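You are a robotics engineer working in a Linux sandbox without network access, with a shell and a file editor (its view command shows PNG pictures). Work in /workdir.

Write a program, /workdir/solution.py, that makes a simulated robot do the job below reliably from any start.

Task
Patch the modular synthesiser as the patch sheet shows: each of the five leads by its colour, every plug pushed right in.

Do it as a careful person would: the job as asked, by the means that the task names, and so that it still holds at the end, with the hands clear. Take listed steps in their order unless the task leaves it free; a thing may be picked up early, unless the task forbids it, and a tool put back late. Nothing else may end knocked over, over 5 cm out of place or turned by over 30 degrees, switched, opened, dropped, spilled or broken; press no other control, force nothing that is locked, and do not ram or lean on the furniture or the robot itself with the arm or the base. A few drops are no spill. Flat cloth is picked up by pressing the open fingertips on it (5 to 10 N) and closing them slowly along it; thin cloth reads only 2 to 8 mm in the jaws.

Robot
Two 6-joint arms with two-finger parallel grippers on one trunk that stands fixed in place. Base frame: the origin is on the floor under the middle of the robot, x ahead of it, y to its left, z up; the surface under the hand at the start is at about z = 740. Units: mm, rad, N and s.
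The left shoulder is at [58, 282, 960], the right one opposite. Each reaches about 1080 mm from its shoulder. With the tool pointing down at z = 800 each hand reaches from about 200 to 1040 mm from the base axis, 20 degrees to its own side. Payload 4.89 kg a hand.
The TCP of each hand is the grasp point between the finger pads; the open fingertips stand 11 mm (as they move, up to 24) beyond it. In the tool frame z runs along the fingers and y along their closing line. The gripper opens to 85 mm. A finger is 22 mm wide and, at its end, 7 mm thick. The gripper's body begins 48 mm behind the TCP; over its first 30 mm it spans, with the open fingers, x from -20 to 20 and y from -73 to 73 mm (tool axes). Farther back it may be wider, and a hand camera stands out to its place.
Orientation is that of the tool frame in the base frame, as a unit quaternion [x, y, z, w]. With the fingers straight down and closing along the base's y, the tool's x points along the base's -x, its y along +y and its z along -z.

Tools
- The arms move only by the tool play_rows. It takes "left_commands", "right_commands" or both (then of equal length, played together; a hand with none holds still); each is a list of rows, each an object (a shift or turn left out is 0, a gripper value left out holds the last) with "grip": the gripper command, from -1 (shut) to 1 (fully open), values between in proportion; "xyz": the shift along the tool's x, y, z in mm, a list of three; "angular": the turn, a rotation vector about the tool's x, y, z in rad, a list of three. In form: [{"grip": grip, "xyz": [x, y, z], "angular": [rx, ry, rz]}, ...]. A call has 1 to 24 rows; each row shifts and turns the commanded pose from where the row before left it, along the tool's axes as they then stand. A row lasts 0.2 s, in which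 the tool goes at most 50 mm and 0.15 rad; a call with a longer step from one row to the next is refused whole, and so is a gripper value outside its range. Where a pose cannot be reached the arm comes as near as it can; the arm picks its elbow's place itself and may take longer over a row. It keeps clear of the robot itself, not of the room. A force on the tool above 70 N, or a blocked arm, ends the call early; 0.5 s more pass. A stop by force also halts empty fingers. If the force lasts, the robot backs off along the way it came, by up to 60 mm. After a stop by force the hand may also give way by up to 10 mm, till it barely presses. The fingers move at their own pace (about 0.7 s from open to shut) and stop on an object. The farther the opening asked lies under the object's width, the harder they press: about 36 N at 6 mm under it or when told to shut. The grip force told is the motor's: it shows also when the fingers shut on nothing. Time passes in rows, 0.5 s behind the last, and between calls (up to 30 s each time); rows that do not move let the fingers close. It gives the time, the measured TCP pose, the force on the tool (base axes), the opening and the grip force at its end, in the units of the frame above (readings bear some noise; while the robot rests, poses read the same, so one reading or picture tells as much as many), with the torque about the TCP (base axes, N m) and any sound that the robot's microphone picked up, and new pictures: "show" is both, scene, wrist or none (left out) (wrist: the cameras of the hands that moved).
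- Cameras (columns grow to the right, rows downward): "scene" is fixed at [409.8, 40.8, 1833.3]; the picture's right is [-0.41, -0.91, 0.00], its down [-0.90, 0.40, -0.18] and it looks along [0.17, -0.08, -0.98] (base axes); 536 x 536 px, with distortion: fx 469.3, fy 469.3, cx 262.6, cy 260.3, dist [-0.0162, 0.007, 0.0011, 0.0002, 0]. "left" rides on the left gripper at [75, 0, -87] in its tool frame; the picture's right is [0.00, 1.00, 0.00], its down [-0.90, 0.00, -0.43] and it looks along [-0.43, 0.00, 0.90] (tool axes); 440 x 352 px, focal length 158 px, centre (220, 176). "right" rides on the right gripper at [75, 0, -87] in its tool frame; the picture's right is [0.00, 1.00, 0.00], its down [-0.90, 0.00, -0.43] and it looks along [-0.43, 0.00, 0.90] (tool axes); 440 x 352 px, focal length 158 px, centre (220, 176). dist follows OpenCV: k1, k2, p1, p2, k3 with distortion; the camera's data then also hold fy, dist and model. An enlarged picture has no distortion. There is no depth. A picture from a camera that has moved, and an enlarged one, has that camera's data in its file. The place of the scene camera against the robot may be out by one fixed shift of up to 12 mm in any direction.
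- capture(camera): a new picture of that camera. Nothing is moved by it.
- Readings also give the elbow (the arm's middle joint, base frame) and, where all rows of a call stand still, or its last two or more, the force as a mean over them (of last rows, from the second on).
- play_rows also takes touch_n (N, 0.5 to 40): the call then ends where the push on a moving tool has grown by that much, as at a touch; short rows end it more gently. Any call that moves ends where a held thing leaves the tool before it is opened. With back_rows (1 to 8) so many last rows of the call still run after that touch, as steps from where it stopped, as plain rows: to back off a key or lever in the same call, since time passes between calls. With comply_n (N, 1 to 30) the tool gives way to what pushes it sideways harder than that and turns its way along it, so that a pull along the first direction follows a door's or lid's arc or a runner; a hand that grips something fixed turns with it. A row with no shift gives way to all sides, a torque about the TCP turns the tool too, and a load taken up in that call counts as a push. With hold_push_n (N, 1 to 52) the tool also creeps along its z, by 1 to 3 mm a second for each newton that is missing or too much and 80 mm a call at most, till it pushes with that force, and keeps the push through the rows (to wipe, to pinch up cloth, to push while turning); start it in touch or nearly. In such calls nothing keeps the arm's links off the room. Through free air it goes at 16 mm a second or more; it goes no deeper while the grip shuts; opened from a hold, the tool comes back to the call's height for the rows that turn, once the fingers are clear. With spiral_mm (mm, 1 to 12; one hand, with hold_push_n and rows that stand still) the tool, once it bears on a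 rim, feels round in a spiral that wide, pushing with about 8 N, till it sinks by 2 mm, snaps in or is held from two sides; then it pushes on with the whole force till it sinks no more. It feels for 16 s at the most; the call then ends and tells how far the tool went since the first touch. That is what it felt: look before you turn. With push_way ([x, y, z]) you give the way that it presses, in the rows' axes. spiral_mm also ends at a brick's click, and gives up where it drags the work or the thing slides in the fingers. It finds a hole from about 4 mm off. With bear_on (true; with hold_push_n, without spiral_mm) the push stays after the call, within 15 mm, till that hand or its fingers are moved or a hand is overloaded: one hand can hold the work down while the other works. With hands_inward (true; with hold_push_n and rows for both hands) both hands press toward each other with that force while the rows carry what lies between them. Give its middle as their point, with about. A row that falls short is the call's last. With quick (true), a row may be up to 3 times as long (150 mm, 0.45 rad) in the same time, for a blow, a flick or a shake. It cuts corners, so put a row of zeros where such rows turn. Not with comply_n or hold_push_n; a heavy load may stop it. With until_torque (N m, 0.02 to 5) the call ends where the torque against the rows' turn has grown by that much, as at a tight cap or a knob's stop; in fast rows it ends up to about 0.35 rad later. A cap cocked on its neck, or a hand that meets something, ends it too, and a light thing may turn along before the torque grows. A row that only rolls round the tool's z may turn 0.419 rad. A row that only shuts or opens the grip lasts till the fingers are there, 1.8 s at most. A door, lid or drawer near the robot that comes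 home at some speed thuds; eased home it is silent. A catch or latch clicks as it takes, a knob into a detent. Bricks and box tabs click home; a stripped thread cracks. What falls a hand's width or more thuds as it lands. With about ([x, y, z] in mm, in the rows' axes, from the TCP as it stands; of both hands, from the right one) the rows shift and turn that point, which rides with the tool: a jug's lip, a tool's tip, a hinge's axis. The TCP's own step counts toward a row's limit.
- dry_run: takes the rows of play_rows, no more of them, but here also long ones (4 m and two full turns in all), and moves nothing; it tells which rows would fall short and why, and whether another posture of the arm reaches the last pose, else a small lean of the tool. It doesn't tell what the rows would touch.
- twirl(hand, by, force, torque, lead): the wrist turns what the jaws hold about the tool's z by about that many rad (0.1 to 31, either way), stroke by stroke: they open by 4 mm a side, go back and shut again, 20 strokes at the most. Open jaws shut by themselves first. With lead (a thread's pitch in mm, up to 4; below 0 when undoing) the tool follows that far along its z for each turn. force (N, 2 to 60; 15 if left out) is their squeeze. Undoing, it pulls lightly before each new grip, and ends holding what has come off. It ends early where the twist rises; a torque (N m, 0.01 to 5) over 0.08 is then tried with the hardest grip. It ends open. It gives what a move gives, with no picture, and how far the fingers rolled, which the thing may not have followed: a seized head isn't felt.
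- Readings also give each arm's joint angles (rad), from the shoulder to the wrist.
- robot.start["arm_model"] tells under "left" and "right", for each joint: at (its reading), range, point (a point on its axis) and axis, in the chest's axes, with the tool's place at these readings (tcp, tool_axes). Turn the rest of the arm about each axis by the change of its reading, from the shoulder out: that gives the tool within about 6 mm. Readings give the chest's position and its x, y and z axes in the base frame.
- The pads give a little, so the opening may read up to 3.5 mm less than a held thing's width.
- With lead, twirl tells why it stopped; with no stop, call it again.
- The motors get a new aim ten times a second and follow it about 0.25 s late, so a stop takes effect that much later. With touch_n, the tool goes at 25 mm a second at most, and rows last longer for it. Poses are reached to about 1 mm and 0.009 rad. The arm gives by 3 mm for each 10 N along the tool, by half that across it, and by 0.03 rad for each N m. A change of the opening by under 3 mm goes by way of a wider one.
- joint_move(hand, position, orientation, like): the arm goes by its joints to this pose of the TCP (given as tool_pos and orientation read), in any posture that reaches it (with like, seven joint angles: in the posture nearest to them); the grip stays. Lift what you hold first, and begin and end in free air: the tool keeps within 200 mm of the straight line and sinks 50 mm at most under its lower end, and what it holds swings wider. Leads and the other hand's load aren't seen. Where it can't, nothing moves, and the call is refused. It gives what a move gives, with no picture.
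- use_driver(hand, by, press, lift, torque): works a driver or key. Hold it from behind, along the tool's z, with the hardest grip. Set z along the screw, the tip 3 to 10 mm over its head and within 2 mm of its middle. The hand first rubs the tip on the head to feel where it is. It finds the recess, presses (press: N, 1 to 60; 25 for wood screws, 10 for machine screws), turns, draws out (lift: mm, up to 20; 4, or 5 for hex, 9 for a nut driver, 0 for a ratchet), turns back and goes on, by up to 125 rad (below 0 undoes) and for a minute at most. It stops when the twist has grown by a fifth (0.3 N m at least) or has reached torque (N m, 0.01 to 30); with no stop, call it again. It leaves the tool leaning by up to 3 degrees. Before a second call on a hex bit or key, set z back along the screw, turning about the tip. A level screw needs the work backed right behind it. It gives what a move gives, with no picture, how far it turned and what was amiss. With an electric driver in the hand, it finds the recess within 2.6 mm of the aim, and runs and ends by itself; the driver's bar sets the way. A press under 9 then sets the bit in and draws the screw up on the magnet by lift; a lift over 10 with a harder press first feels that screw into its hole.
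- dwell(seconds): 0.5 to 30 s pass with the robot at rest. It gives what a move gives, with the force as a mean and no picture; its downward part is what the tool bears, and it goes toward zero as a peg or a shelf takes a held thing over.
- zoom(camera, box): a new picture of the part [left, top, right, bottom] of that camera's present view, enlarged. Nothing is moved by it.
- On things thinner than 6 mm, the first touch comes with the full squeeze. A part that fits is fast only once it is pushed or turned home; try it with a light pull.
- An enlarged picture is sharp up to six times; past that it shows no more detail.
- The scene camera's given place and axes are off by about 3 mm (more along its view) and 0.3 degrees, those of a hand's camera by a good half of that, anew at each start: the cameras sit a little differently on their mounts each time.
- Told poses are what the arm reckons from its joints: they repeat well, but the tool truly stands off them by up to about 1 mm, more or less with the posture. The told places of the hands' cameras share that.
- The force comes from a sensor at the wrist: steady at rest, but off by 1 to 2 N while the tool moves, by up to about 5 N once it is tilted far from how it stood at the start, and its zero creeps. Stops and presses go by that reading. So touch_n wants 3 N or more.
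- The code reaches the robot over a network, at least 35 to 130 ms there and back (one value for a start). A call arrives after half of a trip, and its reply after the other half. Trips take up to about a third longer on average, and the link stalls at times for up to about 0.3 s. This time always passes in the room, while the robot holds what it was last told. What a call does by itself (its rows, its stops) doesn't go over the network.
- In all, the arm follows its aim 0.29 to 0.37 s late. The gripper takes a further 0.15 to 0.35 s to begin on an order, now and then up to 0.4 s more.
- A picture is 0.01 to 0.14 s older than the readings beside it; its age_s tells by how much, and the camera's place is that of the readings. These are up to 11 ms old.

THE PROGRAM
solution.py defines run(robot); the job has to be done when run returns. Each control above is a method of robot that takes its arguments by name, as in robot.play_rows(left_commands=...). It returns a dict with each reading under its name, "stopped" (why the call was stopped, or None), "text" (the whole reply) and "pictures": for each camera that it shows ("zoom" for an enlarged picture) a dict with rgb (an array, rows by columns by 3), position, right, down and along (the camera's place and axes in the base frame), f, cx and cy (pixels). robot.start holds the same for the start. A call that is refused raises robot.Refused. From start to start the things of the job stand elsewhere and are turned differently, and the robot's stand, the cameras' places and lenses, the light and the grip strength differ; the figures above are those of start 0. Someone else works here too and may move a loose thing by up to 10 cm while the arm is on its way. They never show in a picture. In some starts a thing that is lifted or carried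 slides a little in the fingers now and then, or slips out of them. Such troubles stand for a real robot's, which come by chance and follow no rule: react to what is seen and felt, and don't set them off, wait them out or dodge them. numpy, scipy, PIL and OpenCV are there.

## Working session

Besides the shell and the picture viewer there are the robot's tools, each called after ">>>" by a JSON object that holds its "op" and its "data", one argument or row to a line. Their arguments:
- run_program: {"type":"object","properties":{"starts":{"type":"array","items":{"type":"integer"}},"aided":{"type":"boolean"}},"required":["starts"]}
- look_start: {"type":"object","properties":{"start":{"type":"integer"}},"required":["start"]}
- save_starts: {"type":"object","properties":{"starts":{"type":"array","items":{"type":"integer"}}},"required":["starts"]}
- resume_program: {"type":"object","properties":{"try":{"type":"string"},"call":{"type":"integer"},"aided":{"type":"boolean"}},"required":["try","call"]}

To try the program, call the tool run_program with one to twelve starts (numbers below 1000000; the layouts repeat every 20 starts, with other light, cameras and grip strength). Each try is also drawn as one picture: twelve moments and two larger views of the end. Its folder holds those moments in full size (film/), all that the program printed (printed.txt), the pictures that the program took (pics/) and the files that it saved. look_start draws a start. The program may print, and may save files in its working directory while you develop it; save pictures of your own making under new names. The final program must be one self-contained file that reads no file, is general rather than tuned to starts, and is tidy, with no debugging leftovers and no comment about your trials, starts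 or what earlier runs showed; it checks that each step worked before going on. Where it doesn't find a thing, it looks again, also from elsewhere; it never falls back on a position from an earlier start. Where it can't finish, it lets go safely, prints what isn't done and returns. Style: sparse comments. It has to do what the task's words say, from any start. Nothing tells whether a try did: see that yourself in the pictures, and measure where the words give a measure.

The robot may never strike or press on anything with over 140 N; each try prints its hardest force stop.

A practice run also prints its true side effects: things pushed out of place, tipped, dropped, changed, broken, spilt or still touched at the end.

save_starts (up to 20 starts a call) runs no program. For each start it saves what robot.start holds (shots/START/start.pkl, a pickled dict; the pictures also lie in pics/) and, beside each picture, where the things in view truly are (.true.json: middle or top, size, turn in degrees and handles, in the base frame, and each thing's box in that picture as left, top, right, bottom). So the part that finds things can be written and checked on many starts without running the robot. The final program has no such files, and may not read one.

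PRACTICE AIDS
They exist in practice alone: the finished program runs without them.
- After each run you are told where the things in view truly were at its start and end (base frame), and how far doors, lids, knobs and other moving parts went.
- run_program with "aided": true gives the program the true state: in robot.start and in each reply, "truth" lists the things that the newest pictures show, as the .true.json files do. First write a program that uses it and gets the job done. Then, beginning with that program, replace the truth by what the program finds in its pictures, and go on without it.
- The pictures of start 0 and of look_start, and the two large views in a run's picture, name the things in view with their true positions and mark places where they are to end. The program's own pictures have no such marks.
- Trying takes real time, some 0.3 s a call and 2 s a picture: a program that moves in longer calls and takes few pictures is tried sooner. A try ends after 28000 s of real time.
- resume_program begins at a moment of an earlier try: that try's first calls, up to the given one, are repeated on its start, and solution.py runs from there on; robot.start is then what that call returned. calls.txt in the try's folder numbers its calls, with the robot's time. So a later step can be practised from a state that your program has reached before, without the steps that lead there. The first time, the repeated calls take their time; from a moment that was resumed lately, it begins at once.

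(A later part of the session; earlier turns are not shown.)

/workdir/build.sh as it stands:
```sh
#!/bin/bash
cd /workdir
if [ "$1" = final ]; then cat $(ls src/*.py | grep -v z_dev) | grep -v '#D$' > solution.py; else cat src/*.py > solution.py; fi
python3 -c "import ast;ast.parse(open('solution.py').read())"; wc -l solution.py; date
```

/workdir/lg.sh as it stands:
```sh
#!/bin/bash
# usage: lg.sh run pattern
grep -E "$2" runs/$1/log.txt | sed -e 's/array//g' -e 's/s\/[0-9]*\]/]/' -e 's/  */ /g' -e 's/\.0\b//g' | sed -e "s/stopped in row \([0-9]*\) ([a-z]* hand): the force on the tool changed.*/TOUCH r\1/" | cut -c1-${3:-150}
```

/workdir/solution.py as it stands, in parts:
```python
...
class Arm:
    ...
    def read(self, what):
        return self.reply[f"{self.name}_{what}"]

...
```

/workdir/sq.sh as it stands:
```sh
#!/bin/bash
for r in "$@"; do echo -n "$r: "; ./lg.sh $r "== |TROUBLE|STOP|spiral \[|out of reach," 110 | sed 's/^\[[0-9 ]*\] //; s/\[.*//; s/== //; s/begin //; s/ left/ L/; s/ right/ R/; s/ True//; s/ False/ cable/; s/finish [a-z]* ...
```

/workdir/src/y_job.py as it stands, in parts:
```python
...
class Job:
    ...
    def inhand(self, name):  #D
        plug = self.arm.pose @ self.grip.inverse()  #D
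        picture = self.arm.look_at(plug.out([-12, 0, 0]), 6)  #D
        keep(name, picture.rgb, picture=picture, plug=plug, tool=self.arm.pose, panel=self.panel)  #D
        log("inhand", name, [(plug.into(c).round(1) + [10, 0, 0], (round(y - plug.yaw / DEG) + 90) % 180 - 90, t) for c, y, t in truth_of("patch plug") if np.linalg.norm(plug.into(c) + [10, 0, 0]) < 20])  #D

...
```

```bash
cd /workdir && sed -n 880,1240p solution.py
```

```text
                and self.arm.clearance(tool_for(grip_spot(plug)), self.solids) > 0):
            raise Trouble(f"the {colour} plug cannot be gripped as it lies")
        self.pick_up(grip_spot(plug), BODY_RADIUS, GRIP_SPOT * np.sin(plug.pitch))


    def take_cable(self, spot):
        self.tried.append(spot.origin)
        self.travel(tool_for(spot).shifted(UP * 70), gap=20)
        self.pick_up(spot, CABLE_RADIUS)

    def take_seated(self, jack, back=0.0):
        """Grips the plug that is in this jack."""
        arm = self.arm
        tool = self.at_jack(jack, back)
        self.travel(tool @ Frame.level(0, 0, -70, 0), gap=2 * BODY_RADIUS + 8)
        arm.move(tool @ Frame.level(0, 0, -20, 0), step=25)
        if not arm.feel(tool, step=4, touch_n=6):
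            self.let_go()
            raise Trouble("something is in the fingers' way")
        arm.set_gap(0)

    def let_go(self):
        arm = self.arm
        self.refuge = None
        arm.set_gap(min(arm.gap + 8, 85))
        arm.move(arm.pose @ Frame.level(0, 0, -70, 0), step=24)

    def choose_refuge(self, near):
        y = self.panel.into(near.origin)[1]
        poses = [self.facing(x, part * y, -FINGERTIP[2]) for part in (1, 0.5, 0) for x in (-250, -200)]
        self.refuge = max(poses, key=self.arm.reaches)

    def put_down(self):
        """Sets what the hand holds back on the desk."""
        arm = self.arm
        if self.refuge is None:
            return
        try:
            offset = arm.pose.origin - self.refuge.origin
            if arm.gap > 0.8 and np.linalg.norm(offset) > 10:
                self.travel(self.refuge.shifted(UP * min(offset[2], 70)), step=28)
                arm.feel(self.refuge.shifted(UP * 3), step=5, touch_n=6)
        finally:
            self.let_go()

    # ------------------------------------------------------------ laying leads out

    def free_lead(self):
        """Draws the held lead out from under the case while the other hand tilts that back."""
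        arm, inward = self.arm, self.panel.axes[:, 0]
        path = [arm.pose.shifted(UP * 14)]
        for _ in range(10):
            poses = [arm.drawn_in(path[-1].shifted(28 * heading(self.panel.yaw + turn * DEG * arm.side)))
                     for turn in (110, 145, 180)]
            path.append(max(poses, key=lambda pose: min(arm.clearance(pose, self.solids),
                                                        420 - abs(self.panel.into(pose.origin)[1]), 6)))
        before = self.facing(-45, -MODULE * arm.side, CASE_HEIGHT - 4, 50 * DEG)
        edge = self.panel @ Frame.level(CASE_DEPTH, 0, 0, 0)
        with self.touch_case(self.idle.ready, before.shifted(UP * 60 - inward * 80), before,
                             before.shifted(inward * 28)) as helper:
            arc = [edge @ Frame.level(0, 0, 0, 0, -tilt * DEG) @ edge.inverse() @ helper.pose for tilt in range(14)]
            helper.move(*arc)
            free = arm.feel(*path, touch_n=6)
            self.refuge = arm.pose.shifted(UP * -14)
            helper.move(*arc[::-1])
        if not free:
            raise Trouble("the lead is still caught")

    def hoist(self):
        """Lifts the held lead until it hangs free, stopping if it snags."""
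        arm = self.arm
        x, y, _ = self.panel.into(arm.pose.origin)
        top, middle = self.facing(min(x - 60, -40), np.clip(y, -270, 270), 450), self.facing(-160, 60 * arm.side, 450)
        top = max([top, *arm.steps(top, middle, 30)], key=arm.reaches)
        rising = [arm.drawn_in(arm.pose.raised_to(height)) for height in (85, 220)]
        if not arm.feel(*rising, top.shifted(UP * -130), top, step=30, touch_n=7):
            raise Trouble("the lead snagged or slipped as it was lifted")

    def lay_out(self, plan, colour, jack, other):
        """Lays the free plug of the held lead on bare desk, within the lead's length of the jack."""
        arm = self.arm
        free = plan.free_radius(colour)
        options = []
        for x, aside in grid(np.arange(-300, -180, 20), np.arange(-260, 261, 20)).reshape(-1, 2):
            way, y = np.sign(aside), JACKS[jack, 1] + aside
            top = self.facing(x + HANG_BEHIND, y, 450)
            low = self.facing(x + HANG_BEHIND, y - way * 200, HANG_BELOW - 190)
            if abs(aside) >= 140 and np.hypot(x, aside) < 350 and arm.reaches(top) and arm.reaches(low):
                place = self.panel.out([x + 15, y - way * 55, 0])
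                merit = (min(plan.sample(free, place[None])[0], 85) + 25 * (way == np.sign(jack - other))
                         - abs(x + 250) / 8 - abs(abs(aside) - 220) / 8)
                options.append((merit, place, top, low))
        if not options:
            raise Trouble(f"no place for the {colour} lead is in reach")
        _, self.laid[colour], top, low = best_of(options)
        self.check_held()
        arm.move(top, step=30, settle=2)
        self.choose_refuge(low)
        arm.move(top.shifted(UP * (HANG_BELOW - 450)), low, step=22)
        self.check_held()

    def lay_clear(self, plan, colour):
        """Lays a lead that is held by its cable out in the open."""
        arm = self.arm
        free = plan.free_radius(colour)
        options = []
        for x, y in grid(np.arange(-320, -140, 20), np.arange(60, 340, 20) * arm.side).reshape(-1, 2):
            top, low = self.facing(x, y, 450), self.facing(x, y - 340 * arm.side, 36)
            if arm.reaches(top) and arm.reaches(low):
                room = plan.sample(free, np.linspace(top.origin, low.origin, 12))
                options.append((room.clip(0, 100).mean() - abs(x + 240) / 20, top, low))
        if not options:
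            raise Trouble(f"no place for the {colour} lead is in reach")
        _, top, low = best_of(options)
        self.check_held(CABLE_RADIUS)
        arm.move(top, step=30, settle=2)
        arm.move(top.shifted(UP * -80), low, step=28)
        self.let_go()

    # ------------------------------------------------------------ plugging in

    def approach(self, jack):
        """Brings the held plug before the panel, and makes sure that the panel is still there."""
        arm = self.arm
        arm.move(arm.pose.raised_to(100), self.at_jack(jack, 88, 0, 112), step=28, settle=1)
        self.check_held()
        picture = arm.look_at(self.panel.out([0, 0, JACK_HEIGHT]), 1.2)
        place = np.array([[*self.panel.origin[:2], self.panel.yaw]])
        match = pattern_match(picture, picture.lightness, panel_pattern(80), place)[0]
        if match < 0.45:
            self.panel_moved = True
            raise Trouble("the synthesiser has been moved")

    def sight_jack(self, jack):
        """Measures the jack from close by, looking past the held lead."""
        arm = self.arm
        for aside in (15, -15, 0):
            arm.move(self.at_jack(jack, 45, aside, 58), step=25, settle=1)
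            self.check_held()
            picture = arm.look_at(self.panel.out(JACKS[jack]), 2.5)
            holes = find_holes(picture, self.panel, set(range(12)) - self.seated, 7)
            if jack in holes:
                self.panel = fit_panel([(picture, holes)], self.panel, [2, 2, 0.3, 0.3 * DEG])
                return
        self.panel_moved = True
        raise Trouble(f"jack {jack + 1} was not seen")

    def push(self, depth):
        """Pushes the plug on by that much; tells whether it has snapped in."""
        arm, inward = self.arm, self.panel.axes[:, 0]
        arm.move(arm.pose.shifted(inward * depth), step=4.5)
        arm.move(arm.pose.shifted(inward * -2))
        return "snap" in arm.heard

    def push_home(self):
        """Pushes gently, since the case stands loose, and harder only while the other hand holds it down."""
        if self.push(8.5) or self.push(4.5):
            return True
        side = self.idle.side
        y = np.clip(self.panel.into(self.arm.pose.origin)[1] + 200 * side, -165, 165)
        path = [tool_at(self.panel.out([x, y + aside * side, CASE_HEIGHT + z]), self.panel.yaw - 60 * DEG * side)
                for x, aside, z in ((0, 100, 130), (60, 0, 45), (60, 0, 18))]
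        with suppress(Trouble), self.touch_case(*path) as helper:
            helper.move(helper.pose.shifted(UP * -9), step=4)
            return self.push(4.5) or self.push(4.5)
        return False

    def way_to_seat(self):
        return -self.panel.into((self.arm.pose @ self.grip.inverse()).origin)[0]

    def plug_in(self, jack):
        arm = self.arm
        self.approach(jack)
        for _ in range(2):
            self.sight_jack(jack)
            arm.move(self.at_jack(jack, PIN + 9, 0, 8), self.at_jack(jack, PIN + 6), step=20, settle=1)
            arm.heard = ""
            arm.feel(self.at_jack(jack, -3), step=2, touch_n=7)
            if self.way_to_seat() > PIN / 2:
                arm.press(self.panel.axes[:, 0], 10, spiral_mm=5)
            if self.way_to_seat() < PIN - 4 and self.push_home():
                self.let_go()
                if "pop" in arm.heard:
                    raise Trouble("the plug came out again")
                self.seated.add(jack)
                return
            arm.move(arm.pose.shifted(self.panel.axes[:, 0] * -(PIN + 8)), step=6)
        arm.move(self.at_jack(jack, 60, 0, 60), step=25)
        raise Trouble(f"the plug did not snap into jack {jack + 1}")

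    def unplug(self, jack):
        self.take_seated(jack)
        self.choose_refuge(self.arm.pose)
        self.arm.move(self.at_jack(jack, PIN + 16), step=5)
        self.check_held()
        self.seated.discard(jack)
        self.arm.move(self.at_jack(jack, 60, 0, 60), step=25)

    # ------------------------------------------------------------ the steps

    def reaches_jack(self, arm, jack):
        return arm.reaches(self.at_jack(jack, -5)) and arm.reaches(self.at_jack(jack, 88, 0, 112))

    def use_arm_for(self, jack):
        if not self.reaches_jack(self.arm, jack):
            self.swap_arms()

    def choose_lead(self, colours):
        """The lead that is easiest to get: its colour, the plan, the arm, whether by a plug, and the spot."""
        for far in (False, False, True, True):
            plan, options = self.survey(far), []
            seen = [colour for colour in colours if plan.lead(colour)[1] and (
                far or colour == self.cleared or self.panel.into(plan.middle(colour))[1] * self.arm.side > -65)]
            for colour, arm in product(seen, (self.arm, self.idle)):
                across = max(-JACKS[self.patch[colour], 1].mean() * arm.side, 0)
                burden = (3 * (plan.lead(colour)[1] - 1) + self.setbacks[colour] / 2 + across / 50 + (arm is self.idle)
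                          + 3 * ((colour, arm) == self.failed) - 4 * (colour == self.cleared))
                options += [(merit + 5 * by_plug - burden, colour, plan, arm, by_plug, spot)
                            for by_plug, holds in ((True, self.plug_holds), (False, self.cable_holds))
                            for merit, spot in holds(arm, plan, colour)]
            if options:
                return best_of(options)[1:]
            self.swap_arms()
        self.setbacks[min(colours, key=self.setbacks.get)] += 4
        raise Trouble("no lead that can be taken was seen")

    def begin_lead(self, colour, plan, arm, by_plug, spot):
        """Plugs in one end; a lead that can only be taken by its cable is laid out in the open instead."""
        if arm is self.idle:
            self.swap_arms()
        if by_plug:
            self.take_plug(colour, spot)
        else:
            self.take_cable(spot)
        if self.caught(arm, plan, colour).any():
            self.free_lead()
        self.hoist()
        if by_plug:
            jacks = sorted(self.patch[colour], key=lambda jack: (not self.reaches_jack(arm, jack), -jack * arm.side))
            self.lay_out(plan, colour, *jacks)
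            self.plug_in(jacks[0])
        else:
            self.lay_clear(plan, colour)
            self.setbacks[colour] += 1
            self.cleared = colour

    def finish_lead(self, colour):
        """Plugs in the free end; where that cannot be taken, lays the lead out anew by its other end."""
        jack, first = sorted(self.patch[colour], key=self.seated.__contains__)
        self.use_arm_for(jack)
        for close in (True, False)[colour not in self.laid:]:
            plan = self.survey_round(self.laid[colour]) if close else self.survey()
            for arm in (self.arm, self.idle):
                holds = self.plug_holds(arm, plan, colour)
                if holds and self.reaches_jack(arm, jack):
                    if arm is self.idle:
                        self.swap_arms()
                    self.take_plug(colour, best_of(holds)[1])
                    self.plug_in(jack)
                    return
        if not self.reaches_jack(self.arm, first):
            self.swap_arms()
            plan = self.survey()
        self.inspect()
        if first in self.seated and jack not in self.seated:
            self.setbacks[colour] += 1
            self.unplug(first)
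            self.hoist()
            self.lay_out(plan, colour, first, jack)
            self.plug_in(first)

    def check_plugs(self):
        """Looks at all plugs, and pushes in those that stand out."""
        self.proud = self.inspect()
        jacks = [jack for jack in self.proud if self.pushed_again.count(jack) < 2]
        self.pushed_again += jacks
        self.inspected = not jacks
        for jack in jacks:
            self.use_arm_for(jack)
            self.take_seated(jack, self.proud[jack])
            self.arm.heard = ""
            try:
                self.push_home()
            finally:
                self.let_go()

    def open_colours(self):
        return [colour for colour in COLOURS if not self.seated.issuperset(self.patch.get(colour, [None]))]

    def step(self):
        """Does the next thing; False when nothing is left that could be done."""
        if self.panel_moved:
            self.find_panel()
            self.check_plugs()
        colours = [colour for colour in self.open_colours() if self.setbacks[colour] < 8]
        if not colours:
            if self.inspected:
                return False
            self.check_plugs()
            return True
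        self.inspected = False
        begun = [colour for colour in colours if self.seated & set(self.patch[colour])]
        colour, *hold = begun[:1] or self.choose_lead(colours)
        try:
            if begun:
                self.finish_lead(colour)
            else:
                self.begin_lead(colour, *hold)
        except Trouble:
            self.setbacks[colour] += 1
            self.failed = colour, self.arm
            raise
        return True

    def retreat(self):
        with suppress(Trouble):
            self.put_down()
        with suppress(Trouble):
            (self.travel if self.sheet else self.arm.move)(self.arm.ready)

    def work(self):
        for arm in (self.idle, self.arm):
            arm.calibrate()
        self.idle.move(self.idle.ready, self.idle.rest)
        self.find_panel()
        self.read_sheet()
        for _ in range(45):
            try:
                if not self.step():
                    break
            except Trouble as trouble:
                self.troubles += 1
                if self.arm.knocks + self.idle.knocks > 2 or self.troubles > 20:
                    raise
                print(f"Trying again: {trouble}.")
                self.retreat()

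    def withdraw(self):
        self.retreat()
        self.arm.move(self.arm.rest)


def best_of(options):
    return max(options, key=lambda option: option[0])


def run(robot):
    job = Job(robot)
    for part in (job.work, job.withdraw):
        try:
            part()
        except (Trouble, robot.Refused) as trouble:
            print(f"Stopped: {trouble}.")
    if job.open_colours():
        print(f"Not patched: {', '.join(job.open_colours())}.")
    elif job.proud or not job.inspected:
        print("Not every plug was seen to be right in.")
    else:
        print("All five leads are patched.")
```

```bash
cd /workdir && grep -n '#D$' src/*.py | cut -c1-170; cat tmp/move_tail.py; cat tmp/fault_tail.py; cat src/z_dev.py
```

```text
src/b_arm.py:47:            trace(self, rows[first:first + 24], options)  #D
src/b_arm.py:156:            log("calibrate", self.name, shift.round(2), contrast.max().round(2))  #D
src/c_panel.py:94:    log("fit_panel", (result.x * doubts / [1, 1, 1, DEG]).round(2), "max", (0.3 * np.abs(result.fun[4:]).max(initial=0)).round(2), [sorted(h) for _, h i
src/c_panel.py:137:    log("sheet", fits[best], tint.max(1).round(2), {k: round(float(v), 2) for k, v in white.items()}, patch)  #D
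src/d_leads.py:112:        pictures = []  #D
src/d_leads.py:115:            pictures.append(picture)  #D
src/d_leads.py:135:        self.rgb = np.full((*shape, 3), np.nan)  #D
src/d_leads.py:136:        for p in pictures: self.rgb = np.where(np.isnan(self.rgb), p.sample(points), self.rgb)  #D
src/d_leads.py:137:        keep("plan", self.rgb, pics=pictures, panel=panel, tool=arm.pose, low=low, high=high, solids=[s.frame for s in solids])  #D
src/d_leads.py:179:            log("plug", colour, found[-1].out([-10, 0, 0]).round(1), round(found[-1].yaw / DEG), contrast[best].round(2))  #D
src/y_job.py:86:            keep("wide", picture.rgb, picture=picture)  #D
src/y_job.py:87:            log("panel", panel.out([50, 0, 0]).round(1), round(panel.yaw / DEG, 1), round(match, 2), truth_of("modular"))  #D
src/y_job.py:110:            log("sheet", sheet.origin.round(), round(sheet.yaw / DEG, 1), round(match, 2))  #D
src/y_job.py:114:            keep("sheet", picture.rgb, picture=picture, sheet=sheet)  #D
src/y_job.py:147:            keep("final", picture.rgb, picture=picture, panel=self.panel)  #D
src/y_job.py:152:        log("inspect", {k: round(float(v), 1) for k, v in depths.items()})  #D
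src/y_job.py:167:            if radius > 3: log("  hold", arm.name, spot.origin.round(), "room", room, "clear", round(clearance), "turn", round(arm.wrist_turn(tool) / DEG
src/y_job.py:204:        log("touch height", round(arm.pose.origin[2] - tool.origin[2], 1), "rise", round(rise, 1))  #D
src/y_job.py:212:        if radius > 3: self.inhand("h0")  #D
src/y_job.py:229:            keep("close", picture.rgb, picture=picture, plug=plug, colour=colour)  #D
src/y_job.py:232:            log("close", colour, plug.out([-10, 0, 0]).round(1), round(plug.yaw / DEG, 1), contrast.round(2))  #D
src/y_job.py:242:        log("stereo", colour, plug.origin.round(1), "pitch", round(plug.pitch / DEG, 1), [((plug.into(c) + [10, 0, 0]).round(1), round((y - plug.yaw / DE
src/y_job.py:248:    def inhand(self, name):  #D
src/y_job.py:249:        plug = self.arm.pose @ self.grip.inverse()  #D
src/y_job.py:250:        picture = self.arm.look_at(plug.out([-12, 0, 0]), 6)  #D
src/y_job.py:251:        keep(name, picture.rgb, picture=picture, plug=plug, tool=self.arm.pose, panel=self.panel)  #D
src/y_job.py:252:        log("inhand", name, [(plug.into(c).round(1) + [10, 0, 0], (round(y - plug.yaw / DEG) + 90) % 180 - 90, t) for c, y, t in truth_of("patch plug") i
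src/y_job.py:348:        log("lay", round(_), self.laid[colour].round())  #D
src/y_job.py:379:        keep("front", picture.rgb, picture=picture, panel=self.panel)  #D
src/y_job.py:380:        log("front", round(match, 2))  #D
src/y_job.py:392:            keep("jacks", picture.rgb, picture=picture, panel=self.panel, jack=jack, seated=self.seated)  #D
src/y_job.py:404:        log("push", depth, self.panel.into((arm.pose @ self.grip.inverse()).origin).round(1), arm.force, arm.heard)  #D
src/y_job.py:429:            self.inhand("h1")  #D
src/y_job.py:433:            log("touched", jack, round(self.way_to_seat(), 1), arm.heard)  #D
src/y_job.py:436:                log("spiral", (self.panel.into((arm.pose @ self.grip.inverse()).origin) - JACKS[jack]).round(1), arm.heard)  #D
src/y_job.py:478:                _ = best_of(options); log("== begin", _[1], _[3].name, _[4], round(_[0], 1), _[5].origin.round(), round(_[5].yaw / DEG))  #D
src/y_job.py:507:        log("== finish", colour, jack)  #D
src/y_job.py:519:        log("== unplug", colour, first)  #D
src/y_job.py:538:            log("== push again", jack, self.proud[jack])  #D
src/y_job.py:592:                log("!! TROUBLE", trouble)  #D
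src/y_job.py:598:        self.survey()  #D
src/y_job.py:599:        log("END", self.open_colours(), [(t["name"][0], *(self.panel.into(t["centre"]) / [1, 30.5, 1] * [1, -1, 1] + [10, 5.5, -42]).round(1).tolist()) f
src/y_job.py:616:            log("!! STOP", trouble)  #D
src/z_dev.py:3:import pickle as _pk, time as _tm  #D
src/z_dev.py:4:_state = {"n": 0, "truth": None, "t0": _tm.time(), "t": 0}  #D
src/z_dev.py:5:np.set_printoptions(suppress=True, linewidth=200)  #D
src/z_dev.py:6:def log(*a):  #D
src/z_dev.py:7:    with open("log.txt", "a") as f: print(f"[{_state.get('calls', 0)} {_state['t']:.0f}s/{_tm.time() - _state['t0']:.0f}]", *a, file=f)  #D
src/z_dev.py:8:def trace(arm, rows, options):  #D
src/z_dev.py:9:    _state["t"] = arm.reply["time_s"]  #D
src/z_dev.py:10:    log("  .", arm.name[0], len(rows), arm.pose.origin, round(arm.pose.yaw / DEG), "F", arm.force, "gap", arm.gap, {k: v for k, v in options.items() if k 
src/z_dev.py:11:def keep(name, image=None, **data):  #D
src/z_dev.py:12:    _state["n"] += 1  #D
src/z_dev.py:13:    base = f"k{_state['n']:03d}_{name}"  #D
src/z_dev.py:14:    def plain(v):  #D
src/z_dev.py:15:        if isinstance(v, Picture): return {"rgb": v.rgb.astype(np.uint8), "position": v.eye.origin, "right": v.eye.axes[:, 0], "down": v.eye.axes[:, 1], "
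src/z_dev.py:16:        if isinstance(v, Frame): return ("frame", v.origin, v.axes)  #D
src/z_dev.py:17:        if isinstance(v, (list, tuple)): return [plain(x) for x in v]  #D
src/z_dev.py:18:        return v  #D
src/z_dev.py:19:    _pk.dump({**{k: plain(v) for k, v in data.items()}, "truth": _state["truth"]}, open(base + ".pkl", "wb"))  #D
src/z_dev.py:20:    if image is not None: cv2.imwrite(base + ".jpg", np.nan_to_num(image)[::-1, ::-1, ::-1].clip(0, 255).astype(np.uint8))  #D
src/z_dev.py:21:    log("keep", base)  #D
src/z_dev.py:22:class _Spy:  #D
src/z_dev.py:23:    Refused = property(lambda self: self._r.Refused)  #D
src/z_dev.py:24:    def __init__(self, robot):  #D
src/z_dev.py:25:        self._r = robot; self.start = dict(robot.start); _state["truth"] = robot.start.get("truth")  #D
src/z_dev.py:26:        if "left" not in self.start.get("pictures", {}): self.start["pictures"] = {c: robot.capture(camera=c)["pictures"][c] for c in ("left", "right")}  
src/z_dev.py:27:    def __getattr__(self, name):  #D
src/z_dev.py:28:        def call(**kw):  #D
src/z_dev.py:29:            _state["calls"] = _state.get("calls", 0) + 1  #D
src/z_dev.py:30:            r = getattr(self._r, name)(**kw)  #D
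src/z_dev.py:31:            if r.get("truth"): _state["truth"] = r["truth"]  #D
src/z_dev.py:32:            return r  #D
src/z_dev.py:33:        return call  #D
src/z_dev.py:34:def truth_of(name):  #D
src/z_dev.py:35:    return [(t["centre"], t.get("yaw", 90) - 90, t.get("tilt")) for t in _state["truth"] or [] if name in t["name"]]  #D
src/z_dev.py:36:_run = run  #D
src/z_dev.py:37:def run(robot): _run(_Spy(robot))  #D

_rng = {}
_take = Job.take_plug
def take(self, colour, spot):
    rng = _rng.setdefault("r", np.random.default_rng(int(self.arm.robot.start["pictures"]["left"]["rgb"].sum())))
    _take(self, colour, spot)
    if rng.random() < 0.3 and _rng.get("n", 0) < 3:
        _rng["n"] = _rng.get("n", 0) + 1
        d = heading(rng.uniform(0, 6.3)) * rng.uniform(10, 100); a = rng.uniform(-6, 6)
        log("== MOVED", *d.round()[:2], round(a))
        self.panel = self.panel @ Frame.level(*d, a * DEG)
Job.take_plug = take
_home = Job.push_home
def home(self):
    if _rng["r"].random() < 0.15 and _rng.get("h", 0) < 1:
        _rng["h"] = 1; log("== HALF")
        return True
    return _home(self)
Job.push_home = home

_play = Arm.play
_rng = {}
def play(self, rows, **options):
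    rng = _rng.setdefault("r", np.random.default_rng(int(self.robot.start["pictures"]["left"]["rgb"].sum())))
    held = 1 < self.gap < 11.5 and self.read("grip_force") > 10
    if held and len(rows) >= 4 and not options and _rng.get("drops", 0) < 4 and rng.random() < 0.09:
        k = int(rng.integers(1, len(rows)))
        _rng["drops"] = _rng.get("drops", 0) + 1
        _play(self, rows[:k]); _play(self, [{"grip": -0.4}]); _play(self, [{"grip": -1}])
        log("== DROP", round(self.pose.origin[2] - DESK))
        self.reply = dict(self.reply, stopped="the held thing left the tool")
        return False
    return _play(self, rows, **options)
Arm.play = play
_sight = Job.sight_plug
def sight(self, colour, spot):
    plug, rng = _sight(self, colour, spot), _rng["r"]
    if rng.random() < 0.25 and _rng.get("slides", 0) < 3:
        _rng["slides"] = _rng.get("slides", 0) + 1
        dx, dp = rng.uniform(-7, 7), rng.uniform(-12, 0)
        log("== SLIDE", round(dx, 1), round(dp))
        return plug @ Frame.level(dx, 0, 0, 0, dp * DEG)
    return plug
Job.sight_plug = sight


import pickle as _pk, time as _tm  #D
_state = {"n": 0, "truth": None, "t0": _tm.time(), "t": 0}  #D
np.set_printoptions(suppress=True, linewidth=200)  #D
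def log(*a):  #D
    with open("log.txt", "a") as f: print(f"[{_state.get('calls', 0)} {_state['t']:.0f}s/{_tm.time() - _state['t0']:.0f}]", *a, file=f)  #D
def trace(arm, rows, options):  #D
    _state["t"] = arm.reply["time_s"]  #D
    log("  .", arm.name[0], len(rows), arm.pose.origin, round(arm.pose.yaw / DEG), "F", arm.force, "gap", arm.gap, {k: v for k, v in options.items() if k != "push_way"} or "", arm.reply.get("heard", ""), (arm.reply["stopped"] or "")[:130], [l for l in arm.reply["text"].splitlines() if "out of reach" in l] or "")  #D
def keep(name, image=None, **data):  #D
    _state["n"] += 1  #D
    base = f"k{_state['n']:03d}_{name}"  #D
    def plain(v):  #D
        if isinstance(v, Picture): return {"rgb": v.rgb.astype(np.uint8), "position": v.eye.origin, "right": v.eye.axes[:, 0], "down": v.eye.axes[:, 1], "along": v.eye.axes[:, 2], "f": v.f, "cx": v.centre[0], "cy": v.centre[1]}  #D
        if isinstance(v, Frame): return ("frame", v.origin, v.axes)  #D
        if isinstance(v, (list, tuple)): return [plain(x) for x in v]  #D
        return v  #D
    _pk.dump({**{k: plain(v) for k, v in data.items()}, "truth": _state["truth"]}, open(base + ".pkl", "wb"))  #D
    if image is not None: cv2.imwrite(base + ".jpg", np.nan_to_num(image)[::-1, ::-1, ::-1].clip(0, 255).astype(np.uint8))  #D
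    log("keep", base)  #D
class _Spy:  #D
    Refused = property(lambda self: self._r.Refused)  #D
    def __init__(self, robot):  #D
        self._r = robot; self.start = dict(robot.start); _state["truth"] = robot.start.get("truth")  #D
        if "left" not in self.start.get("pictures", {}): self.start["pictures"] = {c: robot.capture(camera=c)["pictures"][c] for c in ("left", "right")}  #D
    def __getattr__(self, name):  #D
        def call(**kw):  #D
            _state["calls"] = _state.get("calls", 0) + 1  #D
            r = getattr(self._r, name)(**kw)  #D
            if r.get("truth"): _state["truth"] = r["truth"]  #D
            return r  #D
        return call  #D
def truth_of(name):  #D
    return [(t["centre"], t.get("yaw", 90) - 90, t.get("tilt")) for t in _state["truth"] or [] if name in t["name"]]  #D
_run = run  #D
def run(robot): _run(_Spy(robot))  #D
```

```bash
cd /workdir && sed -n 244,256p src/y_job.py | cut -c1-120; python3 - <<'E'
s=open('src/y_job.py').read()
s=s.replace("\n\n    def inhand(self, name):  #D","\n    #D\n    def inhand(self, name):  #D")
open('src/y_job.py','w').write(s)
E
./build.sh final; python3 -m pyflakes solution.py 2>&1 | head; python3 -m pycodestyle --max-line-length=120 solution.py 2>&1 | head; awk 'length>120' solution.py | wc -l; cat src/*.py tmp/move_tail.py > solution.py
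```

```text
                and self.arm.clearance(tool_for(grip_spot(plug)), self.solids) > 0):
            raise Trouble(f"the {colour} plug cannot be gripped as it lies")
        self.pick_up(grip_spot(plug), BODY_RADIUS, GRIP_SPOT * np.sin(plug.pitch))

    def inhand(self, name):  #D
        plug = self.arm.pose @ self.grip.inverse()  #D
        picture = self.arm.look_at(plug.out([-12, 0, 0]), 6)  #D
        keep(name, picture.rgb, picture=picture, plug=plug, tool=self.arm.pose, panel=self.panel)  #D
        log("inhand", name, [(plug.into(c).round(1) + [10, 0, 0], (round(y - plug.yaw / DEG) + 90) % 180 - 90, t) for c,

    def take_cable(self, spot):
        self.tried.append(spot.origin)
        self.travel(tool_for(spot).shifted(UP * 70), gap=20)
1237 solution.py
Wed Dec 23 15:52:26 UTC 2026
python3.13: No module named pyflakes
python3.13: No module named pycodestyle
0
```

>>> {"op": "run_program", "data": {
  "starts": [55,65,69,71],
  "aided": true
}}

```text
start 55: the program ran to its end; ended at 797 s after 560 calls; force stops 0; side effects: none; picture: runs/025_start55/film.png
truly, at the start (base frame, mm): yellow patch lead middle [514.0, -284.0, 742.0]; yellow patch plug middle [623.0, -252.0, 745.0], turned 97.0 degrees; yellow patch plug middle [628.0, -290.0, 745.0], turned 97.0 degrees; green patch lead middle [539.0, 357.0, 742.0]; green patch plug middle [653.0, 353.0, 745.0], turned 78.0 degrees; green patch plug middle [645.0, 315.0, 745.0], turned 78.0 degrees; blue patch lead middle [647.0, -388.0, 742.0]; blue patch plug middle [759.0, -363.0, 745.0], turned 93.0 degrees; blue patch plug middle [760.0, -401.0, 745.0], turned 93.0 degrees; red patch lead middle [552.0, 206.0, 742.0]; red patch plug middle [659.0, 245.0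, 745.0], turned 100.0 degrees; red patch plug middle [666.0, 208.0, 745.0], turned 100.0 degrees; white patch lead middle [459.0, -388.0, 742.0]; white patch plug middle [547.0, -316.0, 745.0], turned 120.0 degrees; white patch plug middle [566.0, -349.0, 745.0], turned 120.0 degrees; modular synthesiser middle [694.0, -30.0, 812.0], turned -90.0 degrees
truly, at the end (base frame, mm): yellow patch lead middle [525.0, 106.0, 761.0]; yellow patch plug middle [635.0, 137.0, 782.0], turned 90.0 degrees; yellow patch plug middle [635.0, 76.0, 782.0], turned 90.0 degrees; green patch lead middle [527.0, 59.0, 759.0]; green patch plug middle [635.0, 107.0, 782.0], turned 90.0 degrees; green patch plug middle [634.0, 15.0, 782.0], turned 90.0 degrees; blue patch lead middle [538.0, -20.0, 770.0]; blue patch plug middle [634.0, -107.0, 782.0], turned -90.0 degrees; red patch lead middle [525.0, -36.0, 769.0]; red patch plug middle [634.0, -46.0, 782.0], turned 90.0 degrees; red patch plug middle [634.0, -15.0, 782.0], turned -90.0 degrees; white patch lead middle [526.0, -110.0, 769.0]; white patch plug middle [634.0, -137.0, 782.0], turned -90.0 degrees; white patch plug middle [635.0, -76.0, 782.0], turned 90.0 degrees; red mixer knob middle [490.0, 515.0, 749.0], turned -156.0 degrees; mixer middle [575.0, 730.0, 770.0], turned -90.0 degrees
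Trying again: the synthesiser has been moved.
Trying again: the synthesiser has been moved.
Trying again: the blue plug cannot be gripped as it lies.
Trying again: the blue plug cannot be gripped as it lies.
All five leads are patched.

start 65: the program ran to its end; ended at 765 s after 513 calls; force stops 0; side effects: none; picture: runs/025_start65/film.png
truly, at the start (base frame, mm): yellow patch lead middle [643.0, -167.0, 744.0]; yellow patch plug middle [755.0, -147.0, 745.0], turned 90.0 degrees; yellow patch plug middle [755.0, -185.0, 745.0], turned 90.0 degrees; green patch lead middle [763.0, 480.0, 742.0]; green patch plug middle [869.0, 441.0, 745.0], turned 60.0 degrees; green patch plug middle [851.0, 408.0, 745.0], turned 60.0 degrees; blue patch lead middle [746.0, -270.0, 742.0]; blue patch plug middle [845.0, -212.0, 745.0], turned 107.0 degrees; red patch lead middle [745.0, 279.0, 742.0]; red patch plug middle [833.0, 351.0, 745.0], turned 120.0 degrees; red patch plug middle [852.0, 318.0, 745.0], turned 120.0 degrees; white patch lead middle [589.0, -179.0, 743.0]; white patch plug middle [692.0, -229.0, 745.0], turned 57.0 degrees; white patch plug middle [670.0, -257.0, 745.0], turned 58.0 degrees; modular synthesiser middle [745.0, 71.0, 812.0], turned -91.0 degrees
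truly, at the end (base frame, mm): yellow patch lead middle [585.0, 207.0, 764.0]; yellow patch plug middle [691.0, 180.0, 782.0], turned -92.0 degrees; yellow patch plug middle [693.0, 241.0, 782.0], turned -92.0 degrees; green patch lead middle [582.0, 168.0, 760.0]; green patch plug middle [691.0, 211.0, 782.0], turned 88.0 degrees; green patch plug middle [689.0, 120.0, 782.0], turned 88.0 degrees; blue patch lead middle [585.0, 72.0, 774.0]; blue patch plug middle [685.0, -2.0, 782.0], turned -92.0 degrees; blue patch plug middle [690.0, 150.0, 782.0], turned 89.0 degrees; red patch lead middle [579.0, 75.0, 761.0]; red patch plug middle [687.0, 58.0, 782.0], turned -92.0 degrees; red patch plug middle [688.0, 89.0, 782.0], turned -92.0 degrees; white patch lead middle [577.0, 1.0, 769.0]; white patch plug middle [684.0, -33.0, 782.0], turned -91.0 degrees; white patch plug middle [686.0, 28.0, 782.0], turned 88.0 degrees
Trying again: the synthesiser has been moved.
Trying again: the synthesiser has been moved.
Trying again: the synthesiser has been moved.
All five leads are patched.

start 69: the program ran to its end; ended at 804 s after 527 calls; force stops 0; side effects: none; picture: runs/025_start69/film.png
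truly, at the start (base frame, mm): yellow patch lead middle [570.0, -215.0, 742.0]; yellow patch plug middle [657.0, -141.0, 745.0], turned 121.0 degrees; yellow patch plug middle [676.0, -173.0, 745.0], turned 121.0 degrees; green patch lead middle [726.0, 420.0, 742.0]; green patch plug middle [839.0, 429.0, 745.0], turned 85.0 degrees; green patch plug middle [836.0, 391.0, 745.0], turned 85.0 degrees; blue patch lead middle [646.0, -358.0, 742.0]; blue patch plug middle [756.0, -325.0, 745.0], turned 97.0 degrees; blue patch plug middle [760.0, -363.0, 745.0], turned 97.0 degrees; red patch lead middle [772.0, 273.0, 742.0]; red patch plug middle [857.0, 348.0, 745.0], turned 121.0 degrees; red patch plug middle [877.0, 315.0, 745.0], turned 122.0 degrees; white patch lead middle [698.0, -287.0, 742.0]; white patch plug middle [792.0, -222.0, 745.0], turned 115.0 degrees; white patch plug middle [808.0, -257.0, 745.0], turned 115.0 degrees; modular synthesiser middle [778.0, 79.0, 812.0], turned -91.0 degrees
truly, at the end (base frame, mm): yellow patch lead middle [615.0, 218.0, 762.0]; yellow patch plug middle [726.0, 249.0, 782.0], turned 89.0 degrees; yellow patch plug middle [724.0, 188.0, 782.0], turned 89.0 degrees; green patch lead middle [616.0, 174.0, 759.0]; green patch plug middle [725.0, 218.0, 782.0], turned 89.0 degrees; green patch plug middle [723.0, 127.0, 782.0], turned 88.0 degrees; blue patch lead middle [617.0, 86.0, 763.0]; blue patch plug middle [723.0, 157.0, 782.0], turned 89.0 degrees; blue patch plug middle [719.0, 5.0, 782.0], turned 88.0 degrees; red patch lead middle [615.0, 63.0, 760.0]; red patch plug middle [722.0, 96.0, 782.0], turned 89.0 degrees; red patch plug middle [721.0, 66.0, 782.0], turned 89.0 degrees; white patch lead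 middle [624.0, -17.0, 767.0]; white patch plug middle [718.0, -26.0, 782.0], turned 84.0 degrees; white patch plug middle [720.0, 35.0, 782.0], turned -91.0 degrees
Trying again: the synthesiser has been moved.
Trying again: the synthesiser has been moved.
Trying again: the synthesiser has been moved.
All five leads are patched.

start 71: the program ran to its end; ended at 732 s after 520 calls; force stops 0; side effects: none; picture: runs/025_start71/film.png
truly, at the start (base frame, mm): yellow patch lead middle [513.0, -95.0, 742.0]; yellow patch plug middle [625.0, -77.0, 745.0], turned 89.0 degrees; yellow patch plug middle [625.0, -115.0, 745.0], turned 89.0 degrees; green patch lead middle [471.0, 394.0, 742.0]; green patch plug middle [581.0, 369.0, 745.0], turned 67.0 degrees; green patch plug middle [567.0, 333.0, 745.0], turned 67.0 degrees; blue patch lead middle [709.0, -301.0, 742.0]; blue patch plug middle [808.0, -364.0, 745.0], turned 65.0 degrees; red patch lead middle [666.0, 230.0, 743.0]; red patch plug middle [764.0, 288.0, 745.0], turned 111.0 degrees; red patch plug middle [778.0, 253.0, 745.0], turned 111.0 degrees; white patch lead middle [723.0, -220.0, 742.0]; modular synthesiser middle [725.0, 19.0, 812.0], turned -90.0 degrees
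truly, at the end (base frame, mm): yellow patch lead middle [565.0, 158.0, 761.0]; yellow patch plug middle [669.0, 126.0, 782.0], turned 90.0 degrees; yellow patch plug middle [670.0, 187.0, 782.0], turned 90.0 degrees; green patch lead middle [585.0, 89.0, 778.0]; green patch plug middle [669.0, 157.0, 782.0], turned -91.0 degrees; green patch plug middle [669.0, 65.0, 782.0], turned 87.0 degrees; blue patch lead middle [567.0, 17.0, 766.0]; blue patch plug middle [669.0, 96.0, 782.0], turned 90.0 degrees; red patch lead middle [559.0, 15.0, 768.0]; white patch lead middle [561.0, -58.0, 766.0]; red mixer knob middle [540.0, 565.0, 749.0], turned -156.0 degrees
Trying again: the synthesiser has been moved.
Trying again: the lead snagged or slipped as it was lifted.
All five leads are patched.
```

```bash
cd /workdir && ./sq.sh runs/025_start*; cp -r src old/src_025; ./build.sh final; python3 - <<'E'
import ast,re
src=open('/workdir/solution.py').read()
t=ast.parse(src)
names=set()
for n in ast.walk(t):
    if isinstance(n,(ast.FunctionDef,ast.ClassDef)): names.add(n.name)
    if isinstance(n,ast.Name) and isinstance(n.ctx,ast.Store): names.add(n.id)
    if isinstance(n,ast.Attribute) and isinstance(n.ctx,ast.Store): names.add(n.attr)
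    if isinstance(n,ast.alias): names.add(n.asname or n.name)
print([n for n in names if len(re.findall(r'\b'+n+r'\b',src))<2])
for f in ast.walk(t):
    if isinstance(f,ast.FunctionDef):
        st={n.id for n in ast.walk(f) if isinstance(n,ast.Name) and isinstance(n.ctx,ast.Store)}|{a.arg for a in f.args.args}
        ld={n.id for n in ast.walk(f) if isinstance(n,ast.Name) and isinstance(n.ctx,ast.Load)}
        if st-ld-{'_'}: print(f.name, st-ld)
print(re.findall(r'\b(log|keep|inhand|truth|open)\(',src))
E
md5sum solution.py
```

```text
runs/025_start55: 
runs/025_start65: 
runs/025_start69: 
runs/025_start71: 
1237 solution.py
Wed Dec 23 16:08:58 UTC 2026
['BOOT', 'run', '__matmul__']
['log', 'log', 'log', 'log']
1ebc1676a867bf69793a038fab0c832b  solution.pygrep: runs/runs/025_start55/log.txt: No such file or directory
grep: runs/runs/025_start65/log.txt: No such file or directory
grep: runs/runs/025_start69/log.txt: No such file or directory
grep: runs/runs/025_start71/log.txt: No such file or directory
```

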